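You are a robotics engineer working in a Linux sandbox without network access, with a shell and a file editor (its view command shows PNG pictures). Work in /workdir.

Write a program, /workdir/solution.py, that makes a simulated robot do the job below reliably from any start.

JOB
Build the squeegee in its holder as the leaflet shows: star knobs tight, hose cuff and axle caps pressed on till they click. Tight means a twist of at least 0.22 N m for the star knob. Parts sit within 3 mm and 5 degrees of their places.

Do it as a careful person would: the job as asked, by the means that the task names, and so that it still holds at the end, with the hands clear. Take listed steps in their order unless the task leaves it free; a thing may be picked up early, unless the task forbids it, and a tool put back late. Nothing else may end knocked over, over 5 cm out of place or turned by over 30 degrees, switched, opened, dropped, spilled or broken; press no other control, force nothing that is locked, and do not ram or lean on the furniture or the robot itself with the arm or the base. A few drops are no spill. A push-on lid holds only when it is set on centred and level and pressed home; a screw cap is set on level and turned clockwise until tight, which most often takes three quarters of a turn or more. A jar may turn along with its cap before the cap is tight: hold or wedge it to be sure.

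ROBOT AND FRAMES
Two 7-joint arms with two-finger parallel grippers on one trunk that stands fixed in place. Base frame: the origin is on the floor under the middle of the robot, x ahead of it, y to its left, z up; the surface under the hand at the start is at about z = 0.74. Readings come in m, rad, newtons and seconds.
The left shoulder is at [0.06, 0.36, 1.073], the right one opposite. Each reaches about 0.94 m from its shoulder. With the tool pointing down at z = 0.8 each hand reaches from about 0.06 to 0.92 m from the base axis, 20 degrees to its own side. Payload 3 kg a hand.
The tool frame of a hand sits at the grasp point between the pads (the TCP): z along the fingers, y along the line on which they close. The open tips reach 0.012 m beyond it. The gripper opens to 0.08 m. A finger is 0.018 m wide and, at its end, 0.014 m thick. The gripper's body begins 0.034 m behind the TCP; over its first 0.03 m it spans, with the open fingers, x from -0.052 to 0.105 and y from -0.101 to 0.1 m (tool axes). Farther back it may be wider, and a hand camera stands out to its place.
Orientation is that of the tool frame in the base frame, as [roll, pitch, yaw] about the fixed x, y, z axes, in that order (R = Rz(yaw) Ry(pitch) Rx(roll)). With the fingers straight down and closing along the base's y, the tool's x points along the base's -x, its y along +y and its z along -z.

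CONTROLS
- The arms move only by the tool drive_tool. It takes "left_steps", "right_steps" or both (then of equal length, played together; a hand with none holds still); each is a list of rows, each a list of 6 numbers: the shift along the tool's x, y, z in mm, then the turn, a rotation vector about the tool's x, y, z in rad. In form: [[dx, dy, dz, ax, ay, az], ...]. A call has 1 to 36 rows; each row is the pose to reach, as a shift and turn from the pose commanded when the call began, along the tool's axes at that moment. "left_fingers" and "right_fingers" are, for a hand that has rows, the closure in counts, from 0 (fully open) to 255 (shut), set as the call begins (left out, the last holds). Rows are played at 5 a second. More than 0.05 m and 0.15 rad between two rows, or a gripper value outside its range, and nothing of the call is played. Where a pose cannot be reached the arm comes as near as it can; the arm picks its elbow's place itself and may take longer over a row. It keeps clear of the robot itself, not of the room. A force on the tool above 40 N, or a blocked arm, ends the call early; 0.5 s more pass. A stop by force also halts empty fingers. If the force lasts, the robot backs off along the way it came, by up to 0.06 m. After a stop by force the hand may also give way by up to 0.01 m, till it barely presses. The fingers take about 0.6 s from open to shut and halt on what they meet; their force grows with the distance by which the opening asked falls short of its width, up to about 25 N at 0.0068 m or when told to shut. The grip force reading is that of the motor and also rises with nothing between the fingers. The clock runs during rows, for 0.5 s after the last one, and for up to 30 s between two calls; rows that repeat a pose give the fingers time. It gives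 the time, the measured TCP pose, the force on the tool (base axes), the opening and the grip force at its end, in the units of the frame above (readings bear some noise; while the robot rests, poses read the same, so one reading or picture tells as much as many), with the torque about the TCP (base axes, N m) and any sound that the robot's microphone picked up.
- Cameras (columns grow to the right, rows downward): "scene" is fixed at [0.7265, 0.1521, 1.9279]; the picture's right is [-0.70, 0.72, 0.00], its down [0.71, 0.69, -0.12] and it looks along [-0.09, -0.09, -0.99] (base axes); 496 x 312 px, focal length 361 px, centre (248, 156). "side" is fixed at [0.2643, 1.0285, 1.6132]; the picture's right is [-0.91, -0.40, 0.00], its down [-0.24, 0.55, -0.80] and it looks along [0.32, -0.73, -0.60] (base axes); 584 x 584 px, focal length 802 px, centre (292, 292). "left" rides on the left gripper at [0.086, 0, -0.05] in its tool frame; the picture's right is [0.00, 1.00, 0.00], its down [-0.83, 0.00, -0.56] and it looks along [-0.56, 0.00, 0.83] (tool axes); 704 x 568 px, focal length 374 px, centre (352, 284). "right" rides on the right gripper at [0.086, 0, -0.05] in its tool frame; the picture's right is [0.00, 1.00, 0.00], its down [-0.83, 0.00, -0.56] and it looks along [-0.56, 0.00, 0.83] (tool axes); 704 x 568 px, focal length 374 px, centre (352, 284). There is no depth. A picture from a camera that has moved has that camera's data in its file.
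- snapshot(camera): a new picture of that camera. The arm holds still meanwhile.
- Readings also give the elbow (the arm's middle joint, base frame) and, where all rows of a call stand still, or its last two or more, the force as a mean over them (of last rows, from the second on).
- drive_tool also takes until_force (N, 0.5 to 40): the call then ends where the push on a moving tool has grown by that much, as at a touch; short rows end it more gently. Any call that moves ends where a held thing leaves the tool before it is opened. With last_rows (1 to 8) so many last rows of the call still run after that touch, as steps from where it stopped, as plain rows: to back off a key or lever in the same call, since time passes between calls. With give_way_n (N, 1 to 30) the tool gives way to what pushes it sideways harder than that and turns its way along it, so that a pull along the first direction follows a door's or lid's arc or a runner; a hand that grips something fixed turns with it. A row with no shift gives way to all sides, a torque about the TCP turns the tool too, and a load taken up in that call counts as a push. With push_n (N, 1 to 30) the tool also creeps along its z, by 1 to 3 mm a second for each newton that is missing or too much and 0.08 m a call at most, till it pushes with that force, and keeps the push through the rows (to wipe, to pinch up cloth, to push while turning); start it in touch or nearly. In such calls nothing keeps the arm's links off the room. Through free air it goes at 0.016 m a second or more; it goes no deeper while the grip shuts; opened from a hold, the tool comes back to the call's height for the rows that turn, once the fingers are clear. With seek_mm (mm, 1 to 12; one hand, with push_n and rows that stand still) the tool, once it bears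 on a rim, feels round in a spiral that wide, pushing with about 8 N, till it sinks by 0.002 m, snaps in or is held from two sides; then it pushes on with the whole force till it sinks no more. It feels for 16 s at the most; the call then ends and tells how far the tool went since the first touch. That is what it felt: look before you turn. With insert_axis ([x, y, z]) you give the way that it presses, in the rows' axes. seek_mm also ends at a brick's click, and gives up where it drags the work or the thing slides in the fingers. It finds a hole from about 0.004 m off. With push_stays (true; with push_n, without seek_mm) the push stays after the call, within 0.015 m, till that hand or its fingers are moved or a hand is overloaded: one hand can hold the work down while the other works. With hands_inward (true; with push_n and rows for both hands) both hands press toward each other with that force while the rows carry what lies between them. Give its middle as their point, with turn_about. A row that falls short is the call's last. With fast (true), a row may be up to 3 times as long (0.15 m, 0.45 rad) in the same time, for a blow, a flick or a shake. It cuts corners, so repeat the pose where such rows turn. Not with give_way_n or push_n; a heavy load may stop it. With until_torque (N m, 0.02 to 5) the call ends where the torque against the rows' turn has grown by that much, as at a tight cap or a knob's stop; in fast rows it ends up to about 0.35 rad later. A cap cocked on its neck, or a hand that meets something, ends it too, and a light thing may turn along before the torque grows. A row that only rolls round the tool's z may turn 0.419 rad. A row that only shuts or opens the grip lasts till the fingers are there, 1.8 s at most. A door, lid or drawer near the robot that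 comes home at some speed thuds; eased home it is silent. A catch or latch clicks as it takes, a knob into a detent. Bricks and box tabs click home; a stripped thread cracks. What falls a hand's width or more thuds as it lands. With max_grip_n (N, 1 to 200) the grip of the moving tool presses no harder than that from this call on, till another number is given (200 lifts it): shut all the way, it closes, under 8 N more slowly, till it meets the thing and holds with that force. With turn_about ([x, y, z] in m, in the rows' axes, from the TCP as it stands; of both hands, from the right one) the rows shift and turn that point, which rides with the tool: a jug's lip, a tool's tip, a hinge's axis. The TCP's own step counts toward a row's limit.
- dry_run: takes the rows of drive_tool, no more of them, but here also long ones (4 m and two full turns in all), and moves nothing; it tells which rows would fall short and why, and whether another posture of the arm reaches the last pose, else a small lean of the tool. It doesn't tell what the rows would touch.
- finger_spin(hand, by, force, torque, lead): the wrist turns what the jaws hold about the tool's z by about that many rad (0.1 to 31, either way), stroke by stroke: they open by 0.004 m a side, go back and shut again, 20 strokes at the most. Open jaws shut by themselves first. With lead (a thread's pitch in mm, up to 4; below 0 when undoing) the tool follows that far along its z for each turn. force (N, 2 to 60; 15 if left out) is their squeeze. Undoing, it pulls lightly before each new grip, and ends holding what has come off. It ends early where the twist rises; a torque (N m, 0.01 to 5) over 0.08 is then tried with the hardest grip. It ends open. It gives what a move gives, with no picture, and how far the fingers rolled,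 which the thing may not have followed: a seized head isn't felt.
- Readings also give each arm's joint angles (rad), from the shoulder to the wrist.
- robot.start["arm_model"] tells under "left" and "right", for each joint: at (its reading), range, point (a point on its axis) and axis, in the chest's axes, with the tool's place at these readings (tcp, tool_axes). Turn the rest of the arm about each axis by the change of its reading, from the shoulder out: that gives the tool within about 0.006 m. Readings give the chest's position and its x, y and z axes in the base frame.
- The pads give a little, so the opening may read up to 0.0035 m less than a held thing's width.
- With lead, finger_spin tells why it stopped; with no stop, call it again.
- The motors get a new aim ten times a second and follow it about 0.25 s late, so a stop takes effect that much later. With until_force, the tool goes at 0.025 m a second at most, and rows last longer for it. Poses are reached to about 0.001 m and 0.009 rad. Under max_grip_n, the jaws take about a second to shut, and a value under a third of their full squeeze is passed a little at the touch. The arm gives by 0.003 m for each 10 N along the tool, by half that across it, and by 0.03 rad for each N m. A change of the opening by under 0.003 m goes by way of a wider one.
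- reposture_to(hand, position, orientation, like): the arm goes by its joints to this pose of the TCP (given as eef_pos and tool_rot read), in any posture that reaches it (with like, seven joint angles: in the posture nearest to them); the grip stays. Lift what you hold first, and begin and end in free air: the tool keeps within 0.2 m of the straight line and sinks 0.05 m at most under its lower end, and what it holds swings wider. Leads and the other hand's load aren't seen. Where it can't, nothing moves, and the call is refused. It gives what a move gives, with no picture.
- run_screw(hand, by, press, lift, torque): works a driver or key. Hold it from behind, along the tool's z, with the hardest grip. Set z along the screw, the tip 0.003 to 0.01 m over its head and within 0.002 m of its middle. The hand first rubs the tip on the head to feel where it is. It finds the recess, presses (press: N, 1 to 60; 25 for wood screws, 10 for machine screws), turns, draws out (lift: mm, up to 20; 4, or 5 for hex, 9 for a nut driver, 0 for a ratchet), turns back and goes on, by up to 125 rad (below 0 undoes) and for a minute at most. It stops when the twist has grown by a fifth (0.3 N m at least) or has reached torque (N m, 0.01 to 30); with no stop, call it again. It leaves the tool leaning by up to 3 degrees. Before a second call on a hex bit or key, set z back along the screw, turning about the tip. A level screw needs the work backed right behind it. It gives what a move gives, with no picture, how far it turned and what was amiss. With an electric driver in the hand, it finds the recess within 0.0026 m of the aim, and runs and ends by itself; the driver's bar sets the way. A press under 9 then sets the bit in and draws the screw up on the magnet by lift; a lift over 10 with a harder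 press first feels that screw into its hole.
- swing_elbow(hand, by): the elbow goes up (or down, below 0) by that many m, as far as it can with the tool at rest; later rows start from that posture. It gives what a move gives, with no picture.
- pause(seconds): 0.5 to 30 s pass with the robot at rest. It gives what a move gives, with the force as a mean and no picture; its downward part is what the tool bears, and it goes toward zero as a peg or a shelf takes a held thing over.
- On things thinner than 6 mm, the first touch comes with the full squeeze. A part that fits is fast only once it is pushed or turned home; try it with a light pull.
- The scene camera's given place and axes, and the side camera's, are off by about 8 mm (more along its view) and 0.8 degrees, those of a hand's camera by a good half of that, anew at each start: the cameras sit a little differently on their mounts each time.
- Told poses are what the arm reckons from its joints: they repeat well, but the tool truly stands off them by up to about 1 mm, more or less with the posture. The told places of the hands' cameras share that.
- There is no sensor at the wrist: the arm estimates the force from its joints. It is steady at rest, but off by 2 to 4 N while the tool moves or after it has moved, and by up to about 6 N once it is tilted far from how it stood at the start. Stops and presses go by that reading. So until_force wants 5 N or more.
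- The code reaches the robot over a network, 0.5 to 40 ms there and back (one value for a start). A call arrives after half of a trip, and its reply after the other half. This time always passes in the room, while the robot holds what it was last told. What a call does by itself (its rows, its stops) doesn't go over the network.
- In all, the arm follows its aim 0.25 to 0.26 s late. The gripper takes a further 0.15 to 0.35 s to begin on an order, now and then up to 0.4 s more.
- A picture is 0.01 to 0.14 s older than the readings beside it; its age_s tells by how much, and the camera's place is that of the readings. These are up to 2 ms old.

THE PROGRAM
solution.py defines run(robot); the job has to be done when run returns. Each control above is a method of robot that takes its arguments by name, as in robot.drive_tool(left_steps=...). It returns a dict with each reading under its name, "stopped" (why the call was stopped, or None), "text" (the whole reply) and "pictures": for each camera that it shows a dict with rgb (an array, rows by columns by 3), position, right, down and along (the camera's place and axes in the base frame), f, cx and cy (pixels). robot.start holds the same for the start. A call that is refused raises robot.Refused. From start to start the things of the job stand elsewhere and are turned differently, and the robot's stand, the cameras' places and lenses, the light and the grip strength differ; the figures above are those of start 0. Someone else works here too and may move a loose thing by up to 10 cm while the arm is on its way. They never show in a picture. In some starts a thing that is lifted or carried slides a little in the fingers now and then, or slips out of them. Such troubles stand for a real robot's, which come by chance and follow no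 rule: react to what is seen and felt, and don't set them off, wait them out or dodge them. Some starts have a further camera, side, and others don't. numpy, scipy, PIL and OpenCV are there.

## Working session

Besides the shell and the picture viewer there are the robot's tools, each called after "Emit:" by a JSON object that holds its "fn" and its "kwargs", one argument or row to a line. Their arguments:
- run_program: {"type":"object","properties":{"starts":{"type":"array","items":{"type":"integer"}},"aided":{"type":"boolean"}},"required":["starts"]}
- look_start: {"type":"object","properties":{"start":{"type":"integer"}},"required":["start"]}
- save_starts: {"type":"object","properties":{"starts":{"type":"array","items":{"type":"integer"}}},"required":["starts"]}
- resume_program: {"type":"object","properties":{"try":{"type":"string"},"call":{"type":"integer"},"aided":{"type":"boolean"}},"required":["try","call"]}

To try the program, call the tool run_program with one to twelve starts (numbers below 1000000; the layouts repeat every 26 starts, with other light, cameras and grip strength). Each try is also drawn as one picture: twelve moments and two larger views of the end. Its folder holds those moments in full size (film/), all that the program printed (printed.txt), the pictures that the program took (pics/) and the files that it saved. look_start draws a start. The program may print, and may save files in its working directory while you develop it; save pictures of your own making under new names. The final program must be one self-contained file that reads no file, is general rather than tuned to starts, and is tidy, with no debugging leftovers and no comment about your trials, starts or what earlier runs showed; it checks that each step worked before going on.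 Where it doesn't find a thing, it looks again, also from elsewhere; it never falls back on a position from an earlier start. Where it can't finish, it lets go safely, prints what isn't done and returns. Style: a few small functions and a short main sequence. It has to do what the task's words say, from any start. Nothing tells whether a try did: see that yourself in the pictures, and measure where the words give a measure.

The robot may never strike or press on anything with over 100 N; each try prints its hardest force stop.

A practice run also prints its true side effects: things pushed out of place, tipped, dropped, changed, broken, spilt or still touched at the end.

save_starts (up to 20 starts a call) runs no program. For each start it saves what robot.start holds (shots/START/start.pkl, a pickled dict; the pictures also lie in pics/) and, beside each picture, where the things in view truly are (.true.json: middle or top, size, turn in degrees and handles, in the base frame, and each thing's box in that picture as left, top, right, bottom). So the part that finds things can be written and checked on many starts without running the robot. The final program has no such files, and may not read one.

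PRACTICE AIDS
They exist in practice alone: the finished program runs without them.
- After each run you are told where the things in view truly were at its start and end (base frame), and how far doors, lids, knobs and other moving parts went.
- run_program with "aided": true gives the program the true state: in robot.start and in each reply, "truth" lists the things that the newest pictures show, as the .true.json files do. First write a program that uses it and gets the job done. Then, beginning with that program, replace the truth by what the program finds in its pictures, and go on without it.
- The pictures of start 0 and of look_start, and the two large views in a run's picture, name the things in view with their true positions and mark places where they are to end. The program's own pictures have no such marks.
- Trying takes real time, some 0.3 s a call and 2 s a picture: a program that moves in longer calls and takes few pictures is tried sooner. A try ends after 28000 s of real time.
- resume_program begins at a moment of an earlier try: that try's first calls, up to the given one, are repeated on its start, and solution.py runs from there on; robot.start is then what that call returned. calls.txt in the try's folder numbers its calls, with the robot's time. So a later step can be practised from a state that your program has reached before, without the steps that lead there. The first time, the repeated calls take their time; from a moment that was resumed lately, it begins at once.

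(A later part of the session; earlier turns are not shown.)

```bash
cd /workdir && cat src/30_vision.py src/40_survey.py
```

```text
# ---------------------------------------------------------------- seeing

BENCH = np.array([135.0, 163.0, 188.0], np.float32)
# Edges of a finger pad's outline: both ends (mm from the pad's face) and the normal in the picture.
PAD_EDGES = [((7.3, 1, 9.8), (7.3, 7, 9.8), (0, -1)),
             ((-8.75, 1, -6.3), (-8.75, 7, -6.3), (0, 1)),
             ((-8.75, 0, -5.5), (-8.75, 0, 0), (-0.94, 0.33)),
             ((-8.6, 0, 8.2), (-6, 0, 11.2), (-1, 0))]


def sample(image, pixels):
    pixels = pixels.astype(np.float32)
    return cv2.remap(image, pixels[..., 0], pixels[..., 1], cv2.INTER_LINEAR,
                     borderMode=cv2.BORDER_REPLICATE)


def hues(rgb):
    light = np.log(rgb + 4)
    return light[..., [0, 2]] - light[..., 1:2]


def bench_gain(picture):
    """Gains of R, G and B that give the bench its usual colour in this camera."""
    view = View(picture)
    patch, seen = view.from_above(cv2.blur(view.rgb, (5, 5)), TABLE, (0.76, picture["position"][1]), (0.16, 0.3), 0.008)
    hue = hues(patch[seen]) @ [1, 1j]
    commonest = max(hue[::5], key=lambda value: np.sum(abs(hue - value) < 0.03))
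    return BENCH / np.percentile(patch[seen][abs(hue - commonest) < 0.04], 65, axis=0)


def finger_pieces(width):
    """Convex pieces of both fingers in the tool frame."""
    tip = [(x, y, z) for x in (-0.0095, 0.0095) for y in (0, 0.0135) for z in (-0.006, 0.012)]
    shank = [(x, y, z) for x in (-0.0105, 0.0105)
             for y, z in ((0.008, -0.006), (0.0135, -0.006), (0.027, -0.022), (0.01, -0.036), (0.027, -0.036))]
    return [(np.array(piece) + [0, width / 2, 0]) * [1, side, 1] for piece in (tip, shank) for side in (-1, 1)]


class View:
    """A picture with its camera; that of a hand is white balanced and knows what is hidden."""

    def __init__(self, picture, hand=None):
        self.rgb = picture["rgb"].astype(np.float32)
        self.told = shift(*picture["position"])
        axes = np.array([picture["right"], picture["down"], picture["along"]]).T
        self.told[:3, :3] = Rotation.from_matrix(axes).as_matrix()
        self.focal, self.centre = picture["f"], np.array([picture["cx"], picture["cy"]]) - 0.5
        self.mount = hand.mount if hand else np.zeros(6)
        self.open = np.pad(np.ones(np.subtract(self.rgb.shape[:2], 6), np.uint8), 3)
        if hand:
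            self.tcp = hand.pose
            self.rgb *= hand.gain
            self.expose()
            self.hide(finger_pieces(hand.width), self.tcp, 3 if hand.mount.any() else 25)

    def expose(self):
        coarse = cv2.blur(self.rgb, (5, 5))[::5, ::5]
        bench = coarse[np.linalg.norm(hues(coarse) - hues(BENCH), axis=-1) < 0.05]
        if len(bench) > 300:
            self.rgb *= BENCH[1] / np.percentile(bench[:, 1], 65)

    @property
    def camera(self):
        return self.told @ twist(self.mount)

    def project(self, points, camera=None):
        local = apply(inv(self.camera if camera is None else camera), points)
        return local[..., :2] / np.maximum(local[..., 2:], 0.01) * self.focal + self.centre

    def ground(self, pixel, z):
        """The point at height z that is seen at this pixel."""
        camera = self.camera
        ray = camera[:3, :3] @ np.r_[(np.asarray(pixel) - self.centre) / self.focal, 1]
        return camera[:3, 3] + ray * (z - camera[2, 3]) / min(ray[2], -1e-6)

    def shows(self, pixels):
        return sample(self.open, pixels[None])[0] > 0

    def hulls(self, pieces, pose):
        """The outline in the picture of each piece, as its corners and their pixels."""
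        pixels = np.split(self.project(apply(pose, np.vstack(pieces))), np.cumsum([len(p) for p in pieces]))
        for corners, spots in zip(pieces, pixels):
            order = cv2.convexHull(spots.astype(np.float32), returnPoints=False)[:, 0]
            yield corners[order], spots[order]

    def paint(self, pieces, pose):
        mask = np.zeros_like(self.open)
        for _, spots in self.hulls(pieces, pose):
            cv2.fillConvexPoly(mask, np.round(spots * 16).astype(np.int32), 1, shift=4)
        return mask

    def hide(self, pieces, pose, margin=4):
        self.open[cv2.dilate(self.paint(pieces, pose), np.ones((2 * margin + 1,) * 2)) > 0] = 0

    def channel(self, weights):
        return cv2.GaussianBlur(self.rgb @ np.float32(weights), (0, 0), 0.8)

    def coloured(self, kind):
        """Mask of the pixels that have the colour of this kind of part."""
        rgb = cv2.GaussianBlur(self.rgb, (0, 0), 0.8)
        light, hue, wanted = rgb.mean(axis=-1), hues(rgb) @ [1, 1j], complex(*kind.hue)
        if abs(wanted) < 0.2:
            near = abs(hue - wanted) < kind.hue_spread
        else:
            near = (abs(hue) > 0.55 * abs(wanted)) & (abs(np.angle(hue / wanted)) < kind.hue_spread)
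        return (near & (light > kind.brightness[0]) & (light < kind.brightness[1])).astype(np.uint8) & self.open

    def from_above(self, image, z, middle, half, step):
        """The image laid on the plane at height z (rows along x), and where it is seen."""
        x, y = (m + np.arange(-round(h / step), round(h / step) + 1) * step for m, h in zip(middle, half))
        pixels = self.project(np.stack(np.broadcast_arrays(x[:, None], y[None], z), axis=-1))
        return sample(image, pixels), sample(self.open, pixels) > 0


def find_edges(image, pixels, normals, reach):
    """The steepest fall of the image along each normal: its offset in pixels and its steepness."""
    offsets = np.arange(-reach - 1, reach + 1.1, 0.5)
    lines = pixels[:, None] + offsets[:, None] * normals[:, None]
    along = (normals[:, ::-1] * [1, -1])[:, None]
    profile = sum(sample(image, lines + k * along) for k in (-1, 0, 1)) / 3
    fall, offsets = profile[:, :-2] - profile[:, 2:], offsets[1:-1]
    best = np.argmax((fall * np.exp(-0.5 * (offsets / reach) ** 2))[:, 1:-1], axis=1) + 1
    before, peak, after = (fall[np.arange(len(best)), best + k] for k in (-1, 0, 1))
    nudge = (before - after) / np.minimum(before - 2 * peak + after, -1e-6) / 4
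    return offsets[best] + np.clip(nudge, -0.5, 0.5), np.where(peak >= np.maximum(before, after), peak, 0)


def image_normals(view, pose, points, outward):
    """Normals in the picture of level edges with these outward directions."""
    pixels = view.project(apply(pose, points))
    along = view.project(apply(pose, points + 1e-4 * np.cross(outward, [0, 0, 1]))) - pixels
    out = view.project(apply(pose, points + 1e-4 * outward)) - pixels
    normals = along[:, ::-1] * [1, -1] / np.linalg.norm(along, axis=1, keepdims=True)
    return normals * np.sign(np.sum(normals * out, axis=1, keepdims=True))


def outline(view, kind, pose):
    """Points on the visible outline of a part, with their outward normals in the picture."""
    corners, spots = zip(*view.hulls(kind.pieces, pose))
    start, end = np.vstack(corners), np.vstack([np.roll(c, -1, axis=0) for c in corners])
    sides = np.vstack([np.roll(s, -1, axis=0) - s for s in spots])
    lengths = np.linalg.norm(sides, axis=1) + 1e-9
    counts = np.clip(np.ceil(lengths / 5), 1, 12).astype(int)
    index = np.repeat(np.arange(len(counts)), counts)
    share = (np.arange(len(index)) - (np.cumsum(counts) - counts)[index] + 0.5) / counts[index]
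    points = start[index] + share[:, None] * (end - start)[index]
    normals = (sides[:, ::-1] * [1, -1] / lengths[:, None])[index]
    pixels = view.project(apply(pose, points))
    outer = sample(view.paint(kind.pieces, pose) * 255, (pixels + 1.6 * normals)[None])[0] < 100
    points, normals = points[outer], normals[outer]
    for x, y, z, radius in kind.rims:
        rim = ring(radius, z) + [x, y, 0]
        points = np.vstack([points, rim])
        normals = np.vstack([normals, image_normals(view, pose, rim, -ring(1, 0))])
    return points, normals


def slot_edges(view, pose):
    """Points on the edges of the body's slots and pin holes, with normals toward the dark side."""
    points, outward = [], []
    y, across = np.linspace(-0.168, 0.168, 70), np.linspace(-0.0018, 0.0018, 6)
    for slot in SLOTS:
        for side in (-1, 1):
            points += [np.c_[sag(y) + slot + side * SLOT_HALF_WIDTH, y, 0 * y],
                       np.c_[sag(SLOT_END) + slot + across, side * SLOT_END + 0 * across, 0 * across]]
            outward += [-side * np.c_[1 + 0 * y, -y / ARC, 0 * y], np.tile([0, -side, 0], (len(across), 1))]
    points = np.vstack(points + [apply(on_arc(y), ring(PIN_RADIUS, 0, 20)) for y in PINS])
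    outward = np.vstack(outward + [-ring(1, 0, 20) for _ in PINS])
    behind = sample(view.paint(POST_PIECES, pose) * 255, view.project(apply(pose, points))[None])[0] > 0
    return points[~behind], image_normals(view, pose, points[~behind], outward[~behind])


def match_edges(view, image, kind, pose, reach):
    """Model points, their normals, the pixels where edges were found, and which count."""
    points, normals = slot_edges(view, pose) if kind is BODY else outline(view, kind, pose)
    pixels = view.project(apply(pose, points))
    shown = view.shows(pixels)
    if shown.sum() < 12:
        raise Setback("a part is out of sight")
    points, normals, pixels = points[shown], normals[shown], pixels[shown]
    offsets, steepness = find_edges(image, pixels, normals, reach)
    return points, normals, pixels + offsets[:, None] * normals, steepness > max(4, 0.15 * np.percentile(steepness, 80))


def fit(view, kind, pose, spread, frame=None, reaches=(8, 4, 2)):
    """Fits a pose to the edges in a view; spread says how free it is along the frame's axes.

    Returns the pose and the share of the outline that lies on an edge of the picture.
    """
    image = view.channel(kind.contrast)
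    frame = pose if frame is None else frame
    spread, local, step = np.array(spread), inv(frame) @ pose, np.zeros(6)
    for reach in reaches:
        points, normals, found, clear = match_edges(view, image, kind, pose, reach)

        def misses(trial):
            spots = view.project(apply(frame @ twist(trial * spread) @ local, points))
            return np.sum((spots - found) * normals, axis=1)

        slopes = np.array([misses(step + d) - misses(step - d) for d in 1e-3 * np.eye(6)]).T / 2e-3
        for _ in range(4):
            miss = misses(step)
            weighted = slopes.T * clear / (1 + (miss / (0.25 * reach + 0.2)) ** 2)
            step = step - np.linalg.solve(weighted @ slopes + np.eye(6), weighted @ miss + step)
        pose = frame @ twist(step * spread) @ local
    return pose, np.mean(clear & (abs(misses(step)) < 1.3))


def match_arc(view, image, z, bands):
    """The pose on the plane at z where the image is high along bands of (x, half width, half length, value)."""
    step, middle, half = 0.002, np.array([0.74, 0.0]), np.array([0.34, 0.65])
    plan, seen = view.from_above(image, z, middle, half, step)
    plan[~seen] = np.median(plan[seen])
    grid = np.stack(np.meshgrid(np.arange(-70, 71), np.arange(-125, 126), [0], indexing="ij"), axis=-1)[:, :, 0] * step
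    best = (-np.inf, None)
    for yaw in np.arange(-0.4, 0.41, 0.02):
        x, y, _ = apply(turn(z=-yaw), grid).transpose(2, 0, 1)
        pattern = np.zeros(x.shape, np.float32)
        for offset, half_width, half_length, value in bands:
            pattern[(abs(x - sag(y) - offset) < half_width) & (abs(y) < half_length)] = value
        pattern[pattern < 0] *= pattern[pattern > 0].sum() / -pattern[pattern < 0].sum()
        scores = cv2.filter2D(plan, -1, pattern / pattern[pattern > 0].sum(), borderType=cv2.BORDER_REPLICATE)
        cell = np.unravel_index(np.argmax(scores), scores.shape)
        if scores[cell] > best[0]:
            best = (scores[cell], shift(*(middle - half + np.array(cell) * step), z) @ turn(z=yaw))
    return best[1]


LEVEL = (0.02, 0.02, 0.0003, 0, 0, 0.2)     # spread of a part that stands on the bench


def find_body(view, z=TABLE + PLATE, tilt=0.01):
    bands = [(0, 0.042, 0.24, -1), (0, 0.03, 0.222, 1), *((slot, 0.003, SLOT_END, -4) for slot in SLOTS)]
    guess = match_arc(view, view.channel(WHITE), z, bands)
    guesses = [slid(guess, by) for by in np.arange(-0.03, 0.031, 0.005)]
    fits = [fit(view, BODY, pose, (0.02, 0.02, 0.01, tilt, tilt, 0.1), reaches=(6, 4, 3, 2)) for pose in guesses]
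    return max(fits, key=lambda result: result[1])


def pad_edges(views, width):
    """Points on the outline of both finger pads (tool frame), their normals, and where they are seen."""
    image = -np.mean([view.channel((1 / 3,) * 3) for view in views], axis=0)
    shifts = np.stack(np.meshgrid(np.arange(-45, 46), np.arange(-45, 46)), axis=-1).reshape(-1, 1, 2)
    results = []
    for side in (-1, 1):
        points = np.vstack([np.linspace(a, b, 8) for a, b, _ in PAD_EDGES]) / 1000
        points = (points + [0, width / 2, 0]) * [1, side, 1]
        normals = np.repeat([normal for _, _, normal in PAD_EDGES], 8, axis=0) * [side, 1]
        trials = views[0].project(apply(views[0].tcp, points)) + shifts
        falls = sample(image, trials - 1.5 * normals) - sample(image, trials + 1.5 * normals)
        pixels = trials[np.argmax(np.minimum(falls, 30).sum(axis=1))]
        offsets, steepness = find_edges(image, pixels, normals, 2)
        results.append((points, normals, pixels + offsets[:, None] * normals, steepness > 4))
    return [np.concatenate(pair) for pair in zip(*results)]


def calibrate(hand, views):
    """Finds the camera's true mount and the body's pose from the slots and the finger pads."""
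    fits = [find_body(view) for view in views]
    sightings = [(view, match_edges(view, view.channel(BODY.contrast), BODY, pose, 2))
                 for view, (pose, support) in zip(views, fits) if support > 0.4]
    if len(sightings) < 3:
        raise Setback("the body was not seen clearly")
    pads = pad_edges(views, hand.width)
    rough = max(fits, key=lambda result: result[1])[0]
    rough = shift(*rough[:2, 3], TABLE + PLATE) @ turn(z=heading(rough))
    spread = np.r_[[0.005] * 3, [0.008] * 3, 0.02, 0.02, 0.001, 1e-5, 1e-5, 0.05,
                   ([0.0004] * 3 + [0.001] * 3) * len(sightings)]

    def gaps(view, mount, pose, edges):
        points, normals, found, clear = edges
        spots = view.project(apply(pose, points), view.told @ twist(mount))
        return np.sum((spots - found) * normals, axis=1)[clear]

    def misses(trial):
        mount, offset, *errors = (trial * spread).reshape(-1, 6)
        slots = [0.4 * gaps(view, mount, rough @ twist(offset) @ twist(error), edges)
                 for (view, edges), error in zip(sightings, errors)]
        return np.concatenate([trial, gaps(views[0], mount, views[0].tcp, pads), *slots])

    solution = least_squares(misses, np.zeros(len(spread)), loss="soft_l1").x * spread
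    hand.mount, hand.body = solution[:6], rough @ twist(solution[6:12])


def match_ends(view, kind, pose):
    """Slides a long part along its arc to where it best covers its colour."""
    votes = 2.0 * view.coloured(kind) - view.open
    return max((slid(pose, by) for by in sorted(np.arange(-0.04, 0.041, 0.002), key=abs)),
               key=lambda trial: np.sum(votes * view.paint(kind.pieces, trial)))


def measure(view, kind, guess, spread=LEVEL, alone=True):
    """Fits a part near the guess, and scores it from 0 to 1 by its edges and by its colour, which it may have alone."""
    colour, best = view.coloured(kind), Part(kind, guess)
    frame = shift(*best.middle[:3, 3]) if kind in ROUND else guess
    for angle in (0, 0.42, -0.42) if kind is KNOB else (0,):
        try:
            pose, support = fit(view, kind, guess @ turn(z=angle), spread, frame)
        except Setback:
            continue
        shape = view.paint(kind.pieces, pose)
        near, far = (cv2.dilate(shape, np.ones((size, size))) for size in (7, 17))
        fill, spill = (np.sum(colour & area) / max(np.sum(view.open & area), 30) for area in (shape, far - near))
        score = support * min(fill / kind.fill, 1) * max(1 - 2 * spill * alone, 0)
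        if score > best.score:
            best = Part(kind, pose, score)
    return best


def is_inverted(view, part):
    """Whether the end that a standing part turns up shows the hole of its foot."""
    light, kind = view.channel((1 / 3,) * 3), part.kind
    mouth = view.project(apply(part.pose, ring(kind.mouth, kind.height * (part.tilt < 1))))
    whole = light[view.paint(kind.pieces, part.pose) > 0]
    return view.shows(mouth).all() and np.median(sample(light, mouth[None])) < 0.58 * np.percentile(whole, 80)


def is_reversed(view, cuff):
    """Whether a lying cuff has the grooves of its foot at the end that was taken for its top."""
    heights = np.arange(0.004, 0.0151, 0.001)
    lines = [[apply(cuff.pose, (0, y, z)) + [0, 0, CUFF.radius] for y in (-0.003, 0, 0.003) for z in end]
             for end in (heights, CUFF.height - heights)]
    light = sample(view.channel((1 / 3,) * 3), view.project(lines)).reshape(2, 3, -1).mean(axis=1)
    foot, top = np.median(abs(np.diff(light, 2)), axis=1)
    return top > foot


def remeasure(view, part):
    """Measures a part that rests on the bench, upright or not."""
    if 0.5 < part.tilt < 3:
        part = measure(view, part.kind, part.pose, (*LEVEL[:3], 0.08, 0.08, 0.2))
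        wrong_way = part.kind is CUFF and is_reversed(view, part)
    else:
        part = measure(view, part.kind, part.pose)
        wrong_way = part.score and part.kind.mouth is not None and is_inverted(view, part) != part.fallen
    return replace(part, score=part.score / 3) if wrong_way else part


def toppled(view, part):
    """The part in the pose of a fallen one, if that fits better. Only a whole, steep view can tell."""
    kind, found = part.kind, [part]
    ray = view.camera[:3, 3] - part.middle[:3, 3]
    if np.linalg.norm(ray[:2]) > 0.6 * ray[2] or not view.shows(view.project(apply(part.middle, ring(kind.radius, 0)))).all():
        return part
    votes = 2.0 * view.coloured(kind) - view.open
    for tilt in kind.tilts:
        rest = kind.resting(tilt)
        place = view.ground(view.project(part.middle[:3, 3]), TABLE + Part(kind, rest).middle[2, 3])
        guesses = [shift(*place[:2], TABLE) @ turn(z=yaw) @ rest for yaw in np.arange(12 if tilt < 3 else 1) * np.pi / 6]
        guesses.sort(key=lambda guess: -np.sum(votes * view.paint(kind.pieces, guess)))
        found += [remeasure(view, Part(kind, guess)) for guess in guesses[:4]]
    return max(found, key=lambda found: found.score * (found is part or found.score > 0.5))


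def spot(view, kind):
    """What may be parts of this kind that stand on the bench in this view."""
    colour = view.coloured(kind).astype(np.float32)
    if kind not in ROUND:
        width = kind.grip_width / 2
        guess = match_arc(view, colour, TABLE + 0.9 * kind.height, [(0, width + 0.01, 0.19, -1), (0, width, 0.17, 1)])
        guesses = [match_ends(view, kind, measure(view, kind, at_height(guess, TABLE)).pose)]
    else:
        step, middle, half = 0.002, np.array([0.77, 0.0]), np.array([0.26, 0.76])
        plan, _ = view.from_above(colour, TABLE + 0.7 * kind.height, middle, half, step)
        size = round(kind.radius / step / 0.9) | 1
        scores = cv2.GaussianBlur(plan, (0, 0), 0.7 * size) - cv2.GaussianBlur(plan, (0, 0), 1.6 * size)
        peaks = np.argwhere((scores > 0.07) & (scores == cv2.dilate(scores, np.ones((2 * size + 1,) * 2))))
        guesses = [shift(*(middle - half + peak * step), TABLE) for peak in peaks]
    return [remeasure(view, Part(kind, guess)) for guess in guesses]


# ---------------------------------------------------------------- finding things

class Job:
    """The two hands, the parts that lie loose on the bench and those that are built in."""

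    def __init__(self, robot):
        readings = dict(robot.start)
        self.hands = [Hand(robot, name, readings) for name in ("left", "right")]
        self.loose = []
        self.body = np.eye(4)   # the body's pose, from its place in the holder
        self.built = []         # poses from that place too
        self.leaflet = []       # convex pieces
        self.missed = None      # where the part now in work was last seen
        self.tried = []         # the poses in which it could not be gripped

    def use(self, hand):
        """Takes the other hand out of the way, and untwists this one."""
        for other in self.hands:
            if other is not hand or hand.twisted:
                other.park()
        return hand

    def beside_body(self):
        """The hand on whose side the body stands."""
        return self.use(self.hands[0 if self.hands[0].body[1, 3] > -0.02 else 1])

    def structure(self, hand):
        """The pieces and poses of the holder, the body and all that is built in."""
        return [(HOLDER, hand.body), (BODY.pieces, hand.body @ self.body),
                *((part.kind.pieces, hand.body @ part.pose) for part in self.built)]

    def look_at_bench(self, hand):
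        view = hand.look()
        for pieces, pose in self.structure(hand):
            view.hide(pieces, pose)
        return view

    def notice(self, view, kinds):
        """Brings the list of loose parts up to date with a view."""
        found = [part for kind in kinds for part in spot(view, kind)]
        found += [remeasure(view, part) for part in self.loose if part.kind in kinds]
        plain, seen = [part for part in found if part.score > 0.45], []
        found += [toppled(view, part) for part in found
                  if part.kind.tilts and part.score > 0.02 and not any(same(part, other) for other in plain)]
        for part in sorted(found, key=lambda part: -part.score):
            if part.score > 0.35 and not any(same(part, other) for other in seen):
                seen.append(part)
        for part in seen:
            rivals = [other for other in self.loose if same(part, other)]
            if all(other.score < part.score + 0.2 * (other.kind is part.kind) for other in rivals):
                self.loose = [other for other in self.loose if other not in rivals] + [part]


def same(part, other):
    if part.kind in ROUND and other.kind in ROUND:
        return distance(part.middle, other.middle) < 0.7 * (part.kind.radius + other.kind.radius)
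    return part.kind is other.kind


def overlook(hand, spot, span):
    """The tool pose from which the camera looks down at a spot from this far away."""
    pose = tool((0, 0, 0), hand.side * (max(hand.side * hand.bearing(spot) - 0.15, 0) - np.pi), 0.4)
    sight = apply(pose, [0.086, 0, -0.05]) + span * apply(pose, [-0.38, 0, 0.925])
    return within_reach(hand, shift(*(np.asarray(spot) - sight)) @ pose)


def within_reach(hand, pose):
    for _ in range(60):
        if not hand.reaches(pose):
            pose = shift(*0.01 * (hand.shoulder - pose[:3, 3]) * [1, 1, 0]) @ pose
    return pose


def learn_body(hand):
    """Looks at the body from several sides to calibrate the hand's camera."""
    side = hand.side
    hand.travel(overlook(hand, (0.8, side * 0.08, TABLE + PLATE), 0.3), width=0.08)
    views = [hand.look()]
    body, _ = find_body(views[0])
    for y, yaw, lean, height in ((0.05, 0, -0.3, 0.12), (0.12, np.pi / 2, 0, 0.1), (0.12, np.pi, 0.45, 0.085)):
        hand.go(within_reach(hand, tool(apply(body, [-0.02, side * y, height]), -side * yaw, lean)), settle=3)
        views.append(hand.look())
    calibrate(hand, views)


def leaflet_pieces(view, body):
    """Steps that rise from the foot of the leaflet, if it is seen behind the body."""
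    step, middle, half = 0.005, body[:2, 3] + [0.22, 0], np.array([0.16, 0.4])
    plan, seen = view.from_above(cv2.blur(view.rgb, (3, 3)), TABLE, middle, half, step)
    other = np.uint8(seen & (np.linalg.norm(hues(plan) - hues(BENCH), axis=-1) > 0.13))
    patches = cv2.findContours(other, cv2.RETR_EXTERNAL, cv2.CHAIN_APPROX_SIMPLE)[0]
    feet = [middle - half + patch[:, 0, ::-1] * step for patch in patches if np.ptp(patch[:, 0, 0]) * step > 0.12]
    return [np.c_[foot + [back - step, 0], np.full(len(foot), TABLE + 0.02 + 2.7 * back)]
            for foot in feet for back in np.arange(0, 0.08, 0.008)]


def scan(job, hand, x, y, span):
    """Looks down at a place on the bench and notes the small parts there."""
    job.use(hand).travel(overlook(hand, (x, y, TABLE), span), width=0.08)
    view = job.look_at_bench(hand)
    job.notice(view, ROUND)
    return view


def survey(job):
    for hand in job.hands[::-1]:
        learn_body(job.use(hand))
        for x, y, span in ((0.02, 0.13, 0.36), (0, 0.45, 0.36), (-0.13, 0.33, 0.33)):
            job.leaflet += leaflet_pieces(scan(job, hand, *apply(hand.body, (x, hand.side * y, 0))[:2], span), hand.body)
    find_round(job, ROUND)
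    find_arc(job, job.beside_body(), PLAIN)


def find_round(job, kinds):
    """The loose parts of these kinds; looks all over the bench while some are missing."""
    def known():
        return [part for part in job.loose if part.kind in kinds]

    wanted = sum(kind in kinds for _, kind, _ in STEPS[len(job.built):])
    for x, y, side in product((-0.11, 0.07), (0.3, 0.06, 0.52), (1, -1)):
        if len(known()) < wanted:
            place = apply(job.hands[0].body, (x, side * y, 0))
            scan(job, job.hands[int(place[1] < 0)], *place[:2], 0.28)
    if not known():
        raise Setback(f"no {kinds[0].name} was found")
    return known()


def find_arc(job, hand, kind):
    """Looks for a strip or the cover, from more than one place if need be."""
    for x, y, span in ((-0.125, 0.0, 0.34), (-0.07, 0.12, 0.4), (-0.15, -0.1, 0.4)):
        place = apply(hand.body, (x, hand.side * y, -PLATE))
        hand.travel(overlook(hand, place, span), width=0.08)
        job.loose = [part for part in job.loose if part.kind in ROUND]
        job.notice(job.look_at_bench(hand), ARCS[ARCS.index(kind):] + ROUND)
        for part in job.loose:
            if part.kind is kind:
                return part
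    raise Setback(f"the {kind.name} was not found")
```

```bash
cd /workdir && cat src/45_plan.py src/48_check.py src/50_arcs.py
```

```text
# ---------------------------------------------------------------- choosing a grip

# Ways to get round a part: play of the fingers, length of a level slide in, cost.
WAYS_IN = [(0.016, 0, 0), (0.008, 0, 0.3), (0.005, 0, 0.9), (0.014, 0.04, 1.0), (0.008, 0.04, 1.3), (0.005, 0.04, 1.9)]
DROPS = {KNOB: [0], SEAL: [0.037], CUFF: [0], CAP: [0]}     # how high over its seat a part may be let go


class Relief:
    """The height of a set of convex pieces over the whole bench, on a grid of 1 mm."""

    CORNER, SIZE = np.array([0.35, -0.85]), np.array([800, 1700])

    def __init__(self, pieces):
        self.tops = {0: np.full(self.SIZE, TABLE, np.float32)}
        for corners in sorted(pieces, key=lambda corners: corners[:, 2].max()):
            cv2.fillConvexPoly(self.tops[0], cv2.convexHull(np.column_stack(self.cells(corners)[::-1])),
                               corners[:, 2].max())

    def cells(self, points):
        return tuple(np.clip((points[:, :2] - self.CORNER) * 1000 + 0.5, 0, self.SIZE - 1).astype(np.int32).T)

    def rise(self, points, margin):
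        """How far the points have to rise to be over all that is within the margin, in mm."""
        if margin not in self.tops:
            shape = cv2.MORPH_ELLIPSE if margin < 7 else cv2.MORPH_RECT
            self.tops[margin] = cv2.dilate(self.tops[0], cv2.getStructuringElement(shape, (2 * margin + 1,) * 2))
        return np.max(self.tops[margin][self.cells(points)] - points[:, 2], initial=-1)

    def crowding(self, points):
        """What it costs to bring the points down this near to things."""
        costs = ((5, 0), (3, 0.3), (2, 0.8), (1, 1.6))
        return next((cost for margin, cost in costs if self.rise(points, margin) < -0.001), np.inf)

    def by_room(self, moves, points):
        """The moves that give the points ample room on the bench, and then the others by their room."""
        room = cv2.distanceTransform(np.uint8(self.tops[0] < TABLE + 0.001), cv2.DIST_L2, 5)
        return sorted(moves, key=lambda move: -min(room[self.cells(apply(move, points))].min(), 55))


def obstacles(job, hand, but=None, below=np.inf):
    """The relief of all that stands on the bench; what begins above a height is left out."""
    placed = job.structure(hand) + [(part.kind.pieces, part.pose) for part in job.loose if part is not but]
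    pieces = [apply(pose, piece) for pieces, pose in placed for piece in pieces]
    return Relief([piece for piece in pieces if piece[:, 2].min() < below] + job.leaflet)


@cache
def hand_points(opening):
    """Points on the lower part of a hand, in the tool frame."""
    a = opening * 500
    slabs = [(-9, 9, a, a + 13.5, z) for z in (12, 8, 4, 0, -3, -6)]
    slabs += [(-10, 10, a + 8, a + min(8.5 - 0.84 * z, 27), z) for z in (-10, -14, -18, -22, -26, -30)]
    slabs += [(-x, x, 0, 101, z) for x, z in ((16, -34), (17.5, -39), (19, -44), (20.5, -50), (21, -58), (22, -68))]
    slabs += [(-23, 23, 0, 40, -58), (-28, 28, 0, 40, -68), (-52, -30, 0, 16, -44), (30, 72, 0, 8, -60), (72, 105, 0, 20, -47)]
    return np.array([(x, side * y, z) for x0, x1, y0, y1, z in slabs for side in (-1, 1)
                     for x in np.linspace(x0, x1, 6) for y in np.linspace(y0, y1, int((y1 - y0) / 4) + 2)]) / 1000


@cache
def yaws(count):
    return np.array([turn(z=yaw) for yaw in (np.arange(count) / count - 0.25) * 2 * np.pi])


def hold_at(lean, point, height):
    """A hold is the tool's pose in a part's frame; this one has a point of the tool on the part's axis."""
    return tool((0, 0, height), 0, lean) @ shift(*-np.array(point))


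def firm_holds(kind):
    """Holds with the middle of the pads, each with its cost."""
    return [(hold_at(lean, (0, y, 0.003), kind.grip_height + 0.009 * (np.cos(lean) + np.sin(lean))), lean)
            for lean in np.arange(0.1, 0.91, 0.1) for y in {kind.wall, -kind.wall}]


def tip_holds(kind):
    """Holds on a part's very top with the tips of the pads. They do to get it out of a tight place."""
    holds = [(hold_at(lean, (x, y, 0.011), kind.grip_top - 0.0035), 2.2 + 60 * abs(x))
             for x in (0, -0.004, -0.0075) for lean in np.arange(0.12, 0.93, 0.04) for y in {kind.wall, -kind.wall}]
    return [(hold, cost) for hold, cost in holds if apply(hold, (-0.009, 0, 0.012))[2] > 0.0018]


def fallen_holds(kind):
    """Holds on the widest band of a part, from all sides but those where it would meet the palm."""
    heights = np.unique(np.clip(kind.widest.mean() + np.array([-0.003, 0, 0.003]), *kind.widest))
    holds = [(hold_at(lean, (0, 0, depth), height), 100 * depth)
             for depth, height, lean in product((0.003, 0.007, 0.0095), heights, np.arange(-3.1, 3.2, 0.1))]
    return [(hold, cost) for hold, cost in holds if apply(inv(hold), np.vstack(kind.pieces))[:, 2].min() > -0.03]


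def backed(pose, by):
    """A leaning tool pose, drawn back level."""
    return shift(*-by * pose[:2, 2] / np.linalg.norm(pose[:2, 2])) @ pose


@dataclass
class Stance:
    """A way to have the fingers round a part."""
    cost: float = np.inf
    pose: np.ndarray = None
    opening: float = 0.0
    slide: float = 0.0      # the level way in, to a part under the body's edge
    drop: float = 0.0
    stroke: float = 0.0     # how far a knob is turned with one grip


@dataclass
class Plan:
    cost: float = np.inf
    hand: Hand = None
    hold: np.ndarray = None
    pick: Stance = None
    put: Stance = None


class Planner:
    """Chooses how one hand picks a loose part up and sets it down, on the body or on the bench."""

    def __init__(self, job, hand, part, seat):
        self.hand, self.part, self.seat, self.tried = hand, part, seat, job.tried
        self.relief, self.floor = obstacles(job, hand, part), obstacles(job, hand, part, below=TABLE + 0.02)
        self.places = free_places(job, part, self.relief) if seat is None else [hand.body @ seat]
        self.spare = 0.0025 if seat is None else 0.006
        self.width = 2 * part.kind.radius if part.fallen else part.kind.grip_width
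        self.crown = ring(part.kind.radius - 0.003, part.corners[:, 2].max()) + np.r_[part.middle[:2, 3], 0]

    def holds(self):
        return firm_holds(self.part.kind) + (tip_holds(self.part.kind) if self.seat is None else [])

    def round_about(self, place, hold, count):
        """The hold at so many turns round a part, the cheapest with the camera on the far side."""
        poses = [pose for pose in place @ yaws(count) @ hold if abs(pose[2, 1]) < 0.07 and pose[2, 2] < -0.55]
        costs = [0.3 * (1 - np.cos(heading(pose) - self.hand.bearing(place[:3, 3]))) for pose in poses]
        return sorted(zip(poses, costs), key=lambda way: way[1])

    def way_in(self, pose, opening, slide):
        """What it costs to bring the hand to a pose, to shut it, and to take the part out the same way."""
        points = np.vstack([apply(pose, hand_points(opening)), apply(pose, hand_points(self.width)), self.crown])
        back = (backed(pose, slide) - pose)[:3, 3]
        cost = self.relief.crowding(points + back)
        if slide and cost < np.inf:
            points = np.vstack([points + share * back for share in np.arange(0, 1, 0.15)])
            low = points[:, 2] < TABLE + PLATE - PLATE_THICKNESS - 0.002
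            cost = max(cost, self.floor.crowding(points[low]), self.relief.crowding(points[~low]))
        return cost

    def grips(self, hold):
        return self.round_about(self.part.pose, hold, 10 if self.part.kind is KNOB and self.seat is not None else 48)

    def pick(self, hold, budget):
        best, ways = Stance(budget), WAYS_IN[:3] if self.part.kind.wall else WAYS_IN
        for (play, slide, extra), (pose, cost) in product(ways, self.grips(hold)):
            opening = self.width + play + 0.006 * self.part.fallen
            cost += extra + sum(abs(pose - other).max() < 0.15 for other in self.tried)
            if cost < best.cost and self.hand.reaches(pose, at_height(pose, TRAVEL), spare=self.spare):
                cost += self.way_in(pose, opening, slide)
                if cost < best.cost:
                    best = Stance(cost, pose, opening, slide)
        return best

    def put(self, hold, budget):
        kind, best, seated = self.part.kind, Stance(budget), self.seat is not None
        drops = DROPS.get(kind, [0, 0.004, 0.008, 0.012]) if seated else [0]
        strokes = [LOBE, LOBE / 2] if seated and kind is KNOB else [0]
        for place, drop, stroke in product(self.places, drops, strokes):
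            for pose, cost in self.round_about(raised(place, drop), hold, 96 if stroke else 24):
                cost += 60 * (drop - drops[0]) + (stroke < strokes[0])
                if cost > best.cost - 0.01:
                    break
                poses = [place @ turn(z=-angle) @ inv(place) @ pose for angle in np.arange(0, stroke + 0.1, LOBE / 4)]
                if self.hand.reaches(*poses, at_height(pose, TRAVEL)):
                    points = hand_points(kind.grip_width + 0.006)
                    cost += self.relief.crowding(np.vstack([apply(pose, points) for pose in poses]))
                    if cost < best.cost:
                        best = Stance(cost, poses[0], drop=drop, stroke=stroke)
        return best


class Righter(Planner):
    """Plans to set a fallen part down as nearly upright as one grip allows."""

    def holds(self):
        return fallen_holds(self.part.kind) if self.seat is None else []

    def grips(self, hold):
        """The fingers may also come askew, and turn the part into line as they shut."""
        middle = shift(*self.part.middle[:3, 3])
        return [(pose, cost + 5 * abs(skew)) for skew in ((0,) if self.part.tilt > 3 else (0, 0.45, -0.45))
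                for pose, cost in self.round_about(middle @ turn(z=skew) @ inv(middle) @ self.part.pose, hold, 48)]

    def put(self, hold, budget):
        best, points = Stance(budget), hand_points(round(self.width + 0.008, 3))
        corners = apply(inv(hold), np.vstack(self.part.kind.pieces))
        for lean in np.arange(-0.5, 0.91, 0.1):
            leaning = tool((0, 0, 0), 0, lean)
            foot = apply(leaning, corners)[:, 2].min()
            drop = max(foot - apply(leaning, points)[:, 2].min() + 0.003, 0)
            least = 5 * Part(self.part.kind, leaning @ inv(hold)).tilt + 100 * drop
            for place, yaw in product(self.places, (np.pi, 0)) if least < best.cost else ():
                pose = raised(place, drop - foot) @ turn(z=self.hand.bearing(place[:3, 3]) + yaw) @ leaning
                if self.hand.reaches(pose, at_height(pose, TRAVEL)):
                    cost = least + self.relief.crowding(apply(pose, np.vstack([points, corners + [0, 0, -0.003]])))
                    if cost < best.cost:
                        best = Stance(cost, pose)
        return best


def plan_carry(job, hands, part, seat=None):
    """The cheapest way to carry a part to a seat or, with none given, to a free place on the bench."""
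    best = Plan()
    for hand in hands:
        if np.linalg.norm(part.pose[:2, 3] - hand.shoulder[:2]) > 0.92:
            continue
        planner = (Righter if part.fallen else Planner)(job, hand, part, seat)
        for hold, cost in planner.holds():
            if cost < best.cost and (pick := planner.pick(hold, best.cost - cost)).pose is not None:
                put = planner.put(hold, best.cost - cost - pick.cost)
                if put.pose is not None:
                    best = Plan(cost + pick.cost + put.cost, hand, hold, pick, put)
    return best


def plan_rake(job, hand, part):
    """The first and last pose in which shut fingers draw a part toward the robot."""
    before, after, points = obstacles(job, hand), obstacles(job, hand, part), hand_points(0.0)
    ways = [(np.inf, None)]
    for lean, aside, length in product((-0.1, -0.2, -0.3, -0.4), (0, 0.004, -0.004, 0.007, -0.007), (0.06, 0.04)):
        behind = shift(*part.middle[:2, 3] + [part.kind.radius + 0.008, aside], TABLE)
        poses = [shift(-x) @ behind @ hold_at(lean, (0.009, 0, 0.012), 0.0025) for x in np.linspace(0, length, 7)]
        if hand.reaches(poses[0], at_height(poses[0], TRAVEL)):
            cost = max(before.crowding(apply(poses[0], points)), *(after.crowding(apply(pose, points)) for pose in poses))
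            ways.append((cost + 50 * abs(aside) - 10 * length, poses[::6]))
    cost, poses = min(ways, key=lambda way: way[0])
    if cost == np.inf:
        raise Setback(f"the hands can't get at a {part.kind.name}")
    return poses


def free_places(job, part, relief):
    """The emptiest places where both hands reach or, while the long parts lie there, to the side."""
    x, y = job.hands[0].body[:2, 3]
    if len(job.built) < len(ARCS):
        ys = y + np.sign(part.pose[1, 3] - y) * np.arange(0.33, 0.52, 0.03)
        places = [shift(x - back, y, TABLE) for back in (0.12, 0.09, 0.15, 0.06, 0.18) for y in ys]
    else:
        places = [shift(x - back, y, TABLE) for back in (0.15, 0.13, 0.17) for y in (0, 0.03, -0.03, 0.06, -0.06, 0.1, -0.1)]
    return relief.by_room(places, np.zeros((1, 3)))[:4]


# ---------------------------------------------------------------- checking

def in_fingers(hand, view, kind, held, spread, most=0.045):
    """Measures how a part sits in the fingers; one that has slid or turned too far is not used as it is."""
    expected = hand.pose @ held
    pose, support = fit(view, HUB if kind is WHEEL else kind, expected, spread, hand.pose, (8, 4, 2) if kind in ROUND else (24, 16, 8, 4, 2))
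    view.hide(kind.pieces, pose)
    sunk = abs(pose[2, 3] - expected[2, 3]) if kind in ROUND else 0
    if kind in ROUND:       # its height is known better than the picture tells
        seen, due = (apply(p, [0, 0, kind.height / 2]) for p in (pose, expected))
        pose = shift(*(view.ground(view.project(seen), due[2]) - seen)) @ pose
    slip = untwist(inv(hand.pose) @ pose @ inv(held))
    if support < 0.45 or sunk > 0.0055 or np.linalg.norm(slip[:3]) > 0.0035 or np.linalg.norm(slip[3:]) > most:
        raise Setback(f"the {kind.name} has slid in the fingers")
    return inv(hand.pose) @ pose


def on_body(view, hand, kind, seat, spread):
    """Measures a part at its seat, leaving out the post that stands up through it."""
    for y, radius, top in POSTS:
        rim = seat[2, 3] + kind.height
        if kind in ROUND and kind not in (KNOB, CAP) and abs(y - seat[1, 3]) < 0.01 and rim < top:
            view.hide([np.vstack([ring(radius, rim), ring(radius, top + 0.008 * (y == 0))])], hand.body @ on_arc(y), 2)
    return measure(view, SHOWING.get(kind, kind), hand.body @ seat, spread, alone=False)


def is_seated(hand, kind, seat):
    spread = (0.001, 0.001, 0.005, 0.02, 0.02, 0.2) if kind in ROUND else (0.001, 0.002, 0.02, 0.1, 0.02, 0.004)
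    part = on_body(hand.look(), hand, kind, seat, spread)
    off = untwist(inv(hand.body @ seat) @ part.pose)
    slack = 0.006 if kind is GRID else 0.0035
    return part.score > 0.25 and off[2] < slack and abs(off[3]) < (0.08 if kind in ROUND else 0.03)


def leave_seated(hand, kind, seat, play):
    """Lets go and looks; a part that is not home is taken up again."""
    pose, source = hand.aim, hand.source
    hand.let_go(play)
    if not is_seated(hand, kind, seat):
        hand.feel(pose)
        hand.take(kind)
        hand.source = source
        raise Setback(f"the {kind.name} did not go home")


# ---------------------------------------------------------------- carrying and setting down

def carry(job, hand, kind, held, *goals):
    """Carries a part by way of the goals, no higher than the things on the way ask for."""
    relief = obstacles(job, hand)
    points = np.vstack([hand_points(round(hand.width, 3)), apply(held, np.vstack(kind.pieces))])
    poses = [hand.aim, *hand.path([at_height(goal, hand.aim[2, 3]) for goal in goals], 0.022)]
    needs = [relief.rise(apply(pose, points), 25) + 0.009 for pose in poses[1:]]
    rises = np.maximum.accumulate(np.maximum(needs + [goals[-1][2, 3] - hand.aim[2, 3]], 0.032))
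    hand.go(*map(raised, poses, rises), goals[-1], pace=0.03)


def lower(hand, kind, goal, slack):
    """Lowers the held part to within the slack of its goal, feeling for the hole where it bears."""
    def there():
        return hand.pose[2, 3] < goal[2, 3] + slack or hand.clicked

    for _ in range(3):
        hand.feel(at_height(hand.aim, goal[2, 3]), pace=0.002)
        if there() or not hand.seek():
            break
    if not there():
        raise Setback(f"the {kind.name} did not go on")


# ---------------------------------------------------------------- the strips and the cover

OVER_NECK = NECK_TOP + 0.012


def arc_grip(hand, y, z, depth, lean=0.0, roll=0.0):
    """The tool's pose in an arc's frame, closing across it with the camera toward its end."""
    y *= hand.side
    return (on_arc(y, z) @ turn(z=-np.arcsin(y / ARC)) @ turn(y=-roll)
            @ tool((0, 0, 0), -hand.side * np.pi / 2, lean) @ shift(z=-depth))


def pick_arc(job, hand, part, grip, opening, squeeze=None):
    """Looks at a long part from close by and grips it. Returns how it is held."""
    hand.travel(within_reach(hand, part.pose @ arc_grip(hand, 0.098, part.kind.height + 0.07, 0)), width=0.08)
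    view = job.look_at_bench(hand)
    job.loose.remove(part)
    part = measure(view, part.kind, match_ends(view, part.kind, measure(view, part.kind, part.pose).pose))
    if part.score < 0.35:
        raise Setback(f"the {part.kind.name} is not where it was")
    hand.go(raised(part.pose @ grip, 0.07), raised(part.pose @ grip, 0.025), width=opening)
    if hand.feel(part.pose @ grip):
        raise Setback(f"the fingers struck the {part.kind.name}")
    hand.take(part.kind, squeeze)
    return inv(hand.pose) @ part.pose


def drag_strip(job, hand, strip, wanted):
    """Drags a strip to where the wanted grip is free and in reach, by whatever spot the fingers fit round."""
    relief = obstacles(job, hand, strip)
    grips = [arc_grip(hand, y, 0.0445, 0.008) for y in sorted(np.linspace(-0.174, 0.174, 31), key=abs)]
    grip = min(grips, key=lambda grip: relief.crowding(apply(strip.pose @ grip, hand_points(0.018))))
    back = np.clip(hand.body[0, 3] - 0.232 - strip.pose[0, 3], -0.04, 0)
    moves = [shift(x, y) for x in np.arange(back, 0.061, 0.01) for y in (0, 0.03, -0.03)]
    moves = [move for move in moves if hand.reaches(move @ strip.pose @ wanted)] or moves
    move = relief.by_room(moves, apply(strip.pose, np.vstack(STRIP)))[0]
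    pick_arc(job, hand, strip, grip, 0.018)
    hand.go(move @ raised(hand.aim, 0.001), pace=0.01)
    hand.let_go()


def fit_strip(job, kind, seat):
    """Lowers a strip into its slot, one end first. A far slot needs a slanting grip."""
    hand = job.beside_body()
    grip, opening, short, squeeze = arc_grip(hand, 0.098, 0.0445, 0.008), 0.022, 0.001, None
    if not hand.reaches(hand.body @ seat @ grip):
        grip, opening, short, squeeze = arc_grip(hand, 0.098, 0.0445, 0.0092, roll=0.7), 0.028, 0.016, 12
    strip = find_arc(job, hand, kind)
    crowded = obstacles(job, hand, strip).crowding(apply(strip.pose @ grip, hand_points(opening))) == np.inf
    if crowded or not hand.reaches(strip.pose @ grip):
        drag_strip(job, hand, strip, grip)
        strip = find_arc(job, hand, kind)
    held = pick_arc(job, hand, strip, grip, opening, squeeze)
    nose_down = turn(x=-0.03 * hand.side)
    over = raised(hand.body @ seat @ nose_down @ inv(held), 0.068)
    hand.travel(over, height=over[2, 3] + 0.04 * (seat[0, 3] > 0), pace=0.025)
    view = hand.look()
    held = in_fingers(hand, view, kind, held, (0.005, 0.0004, 0.003, 0.04, 0.05, 0.008), most=0.2)
    body, support = fit(view, BODY, hand.body, (0.001, 0.001, 0.0003, 0, 0, 0.004), reaches=(4, 2))
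    goal = (body if support > 0.35 else hand.body) @ seat
    hand.trim(raised(goal @ nose_down @ inv(held), 0.048))
    goal = goal @ inv(held)
    hand.feel(raised(hand.aim, -0.018), raised(goal, 0.02), raised(goal, short), pace=0.003)
    if hand.pose[2, 3] > goal[2, 3] + 0.028:
        raise Setback(f"the {kind.name} did not enter its slot")
    leave_seated(hand, kind, seat, 0.008)


def draw_cover(hand, cover):
    """Draws the cover clear of the body with one finger in its middle hole."""
    pose = tool(cover.pose[:3, 3] + [0, 0, 0.0045], 0, -0.2, hand.side * 0.12) @ shift(0, hand.side * 0.0468, -0.012)
    hand.travel(raised(pose, 0.02), width=0.08)
    if not hand.feel(pose):
        hand.feel(shift(hand.body[0, 3] - 0.155 - cover.pose[0, 3]) @ pose, force=20, pace=0.005)
    hand.go(raised(hand.aim, 0.03), settle=0)


def fit_cover(job, kind, seat):
    """Lowers the cover over the neck. Over a far body it is held tilted and slides the last bit."""
    hand = job.beside_body()
    cover = find_arc(job, hand, kind)
    if cover.pose[0, 3] > hand.body[0, 3] - 0.138:
        draw_cover(hand, cover)
        cover = find_arc(job, hand, kind)
    if cover.pose[0, 3] > hand.body[0, 3] - 0.138:
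        raise Setback("the cover lies too near the body")
    grips = [arc_grip(hand, 0, 0.0015 + 0.009 * (np.cos(lean) - np.sin(lean)), 0.003, lean)
             for lean in (0, -0.12, -0.24, -0.35)]
    ways = [(raised(hand.body @ seat, 0 if tilt < 0.07 else 0.025) @ turn(y=-tilt), grip)
            for tilt in np.arange(0, 0.6, 0.02) for grip in grips]
    goal, grip = next((way for way in ways if hand.reaches(way[0] @ way[1])), ways[-1])
    held = pick_arc(job, hand, cover, grip, 0.075)
    carry(job, hand, kind, held, at_height(goal, TABLE + PLATE + OVER_NECK) @ inv(held))
    held = in_fingers(hand, hand.look(), kind, held, (0.0005, 0.0004, 0.001, 0.03, 0.1, 0.008))
    hand.trim(at_height(goal, TABLE + PLATE + NECK_TOP + 0.006) @ inv(held))
    lower(hand, kind, goal @ inv(held), 0.004)
    leave_seated(hand, kind, seat, 0.015)
```

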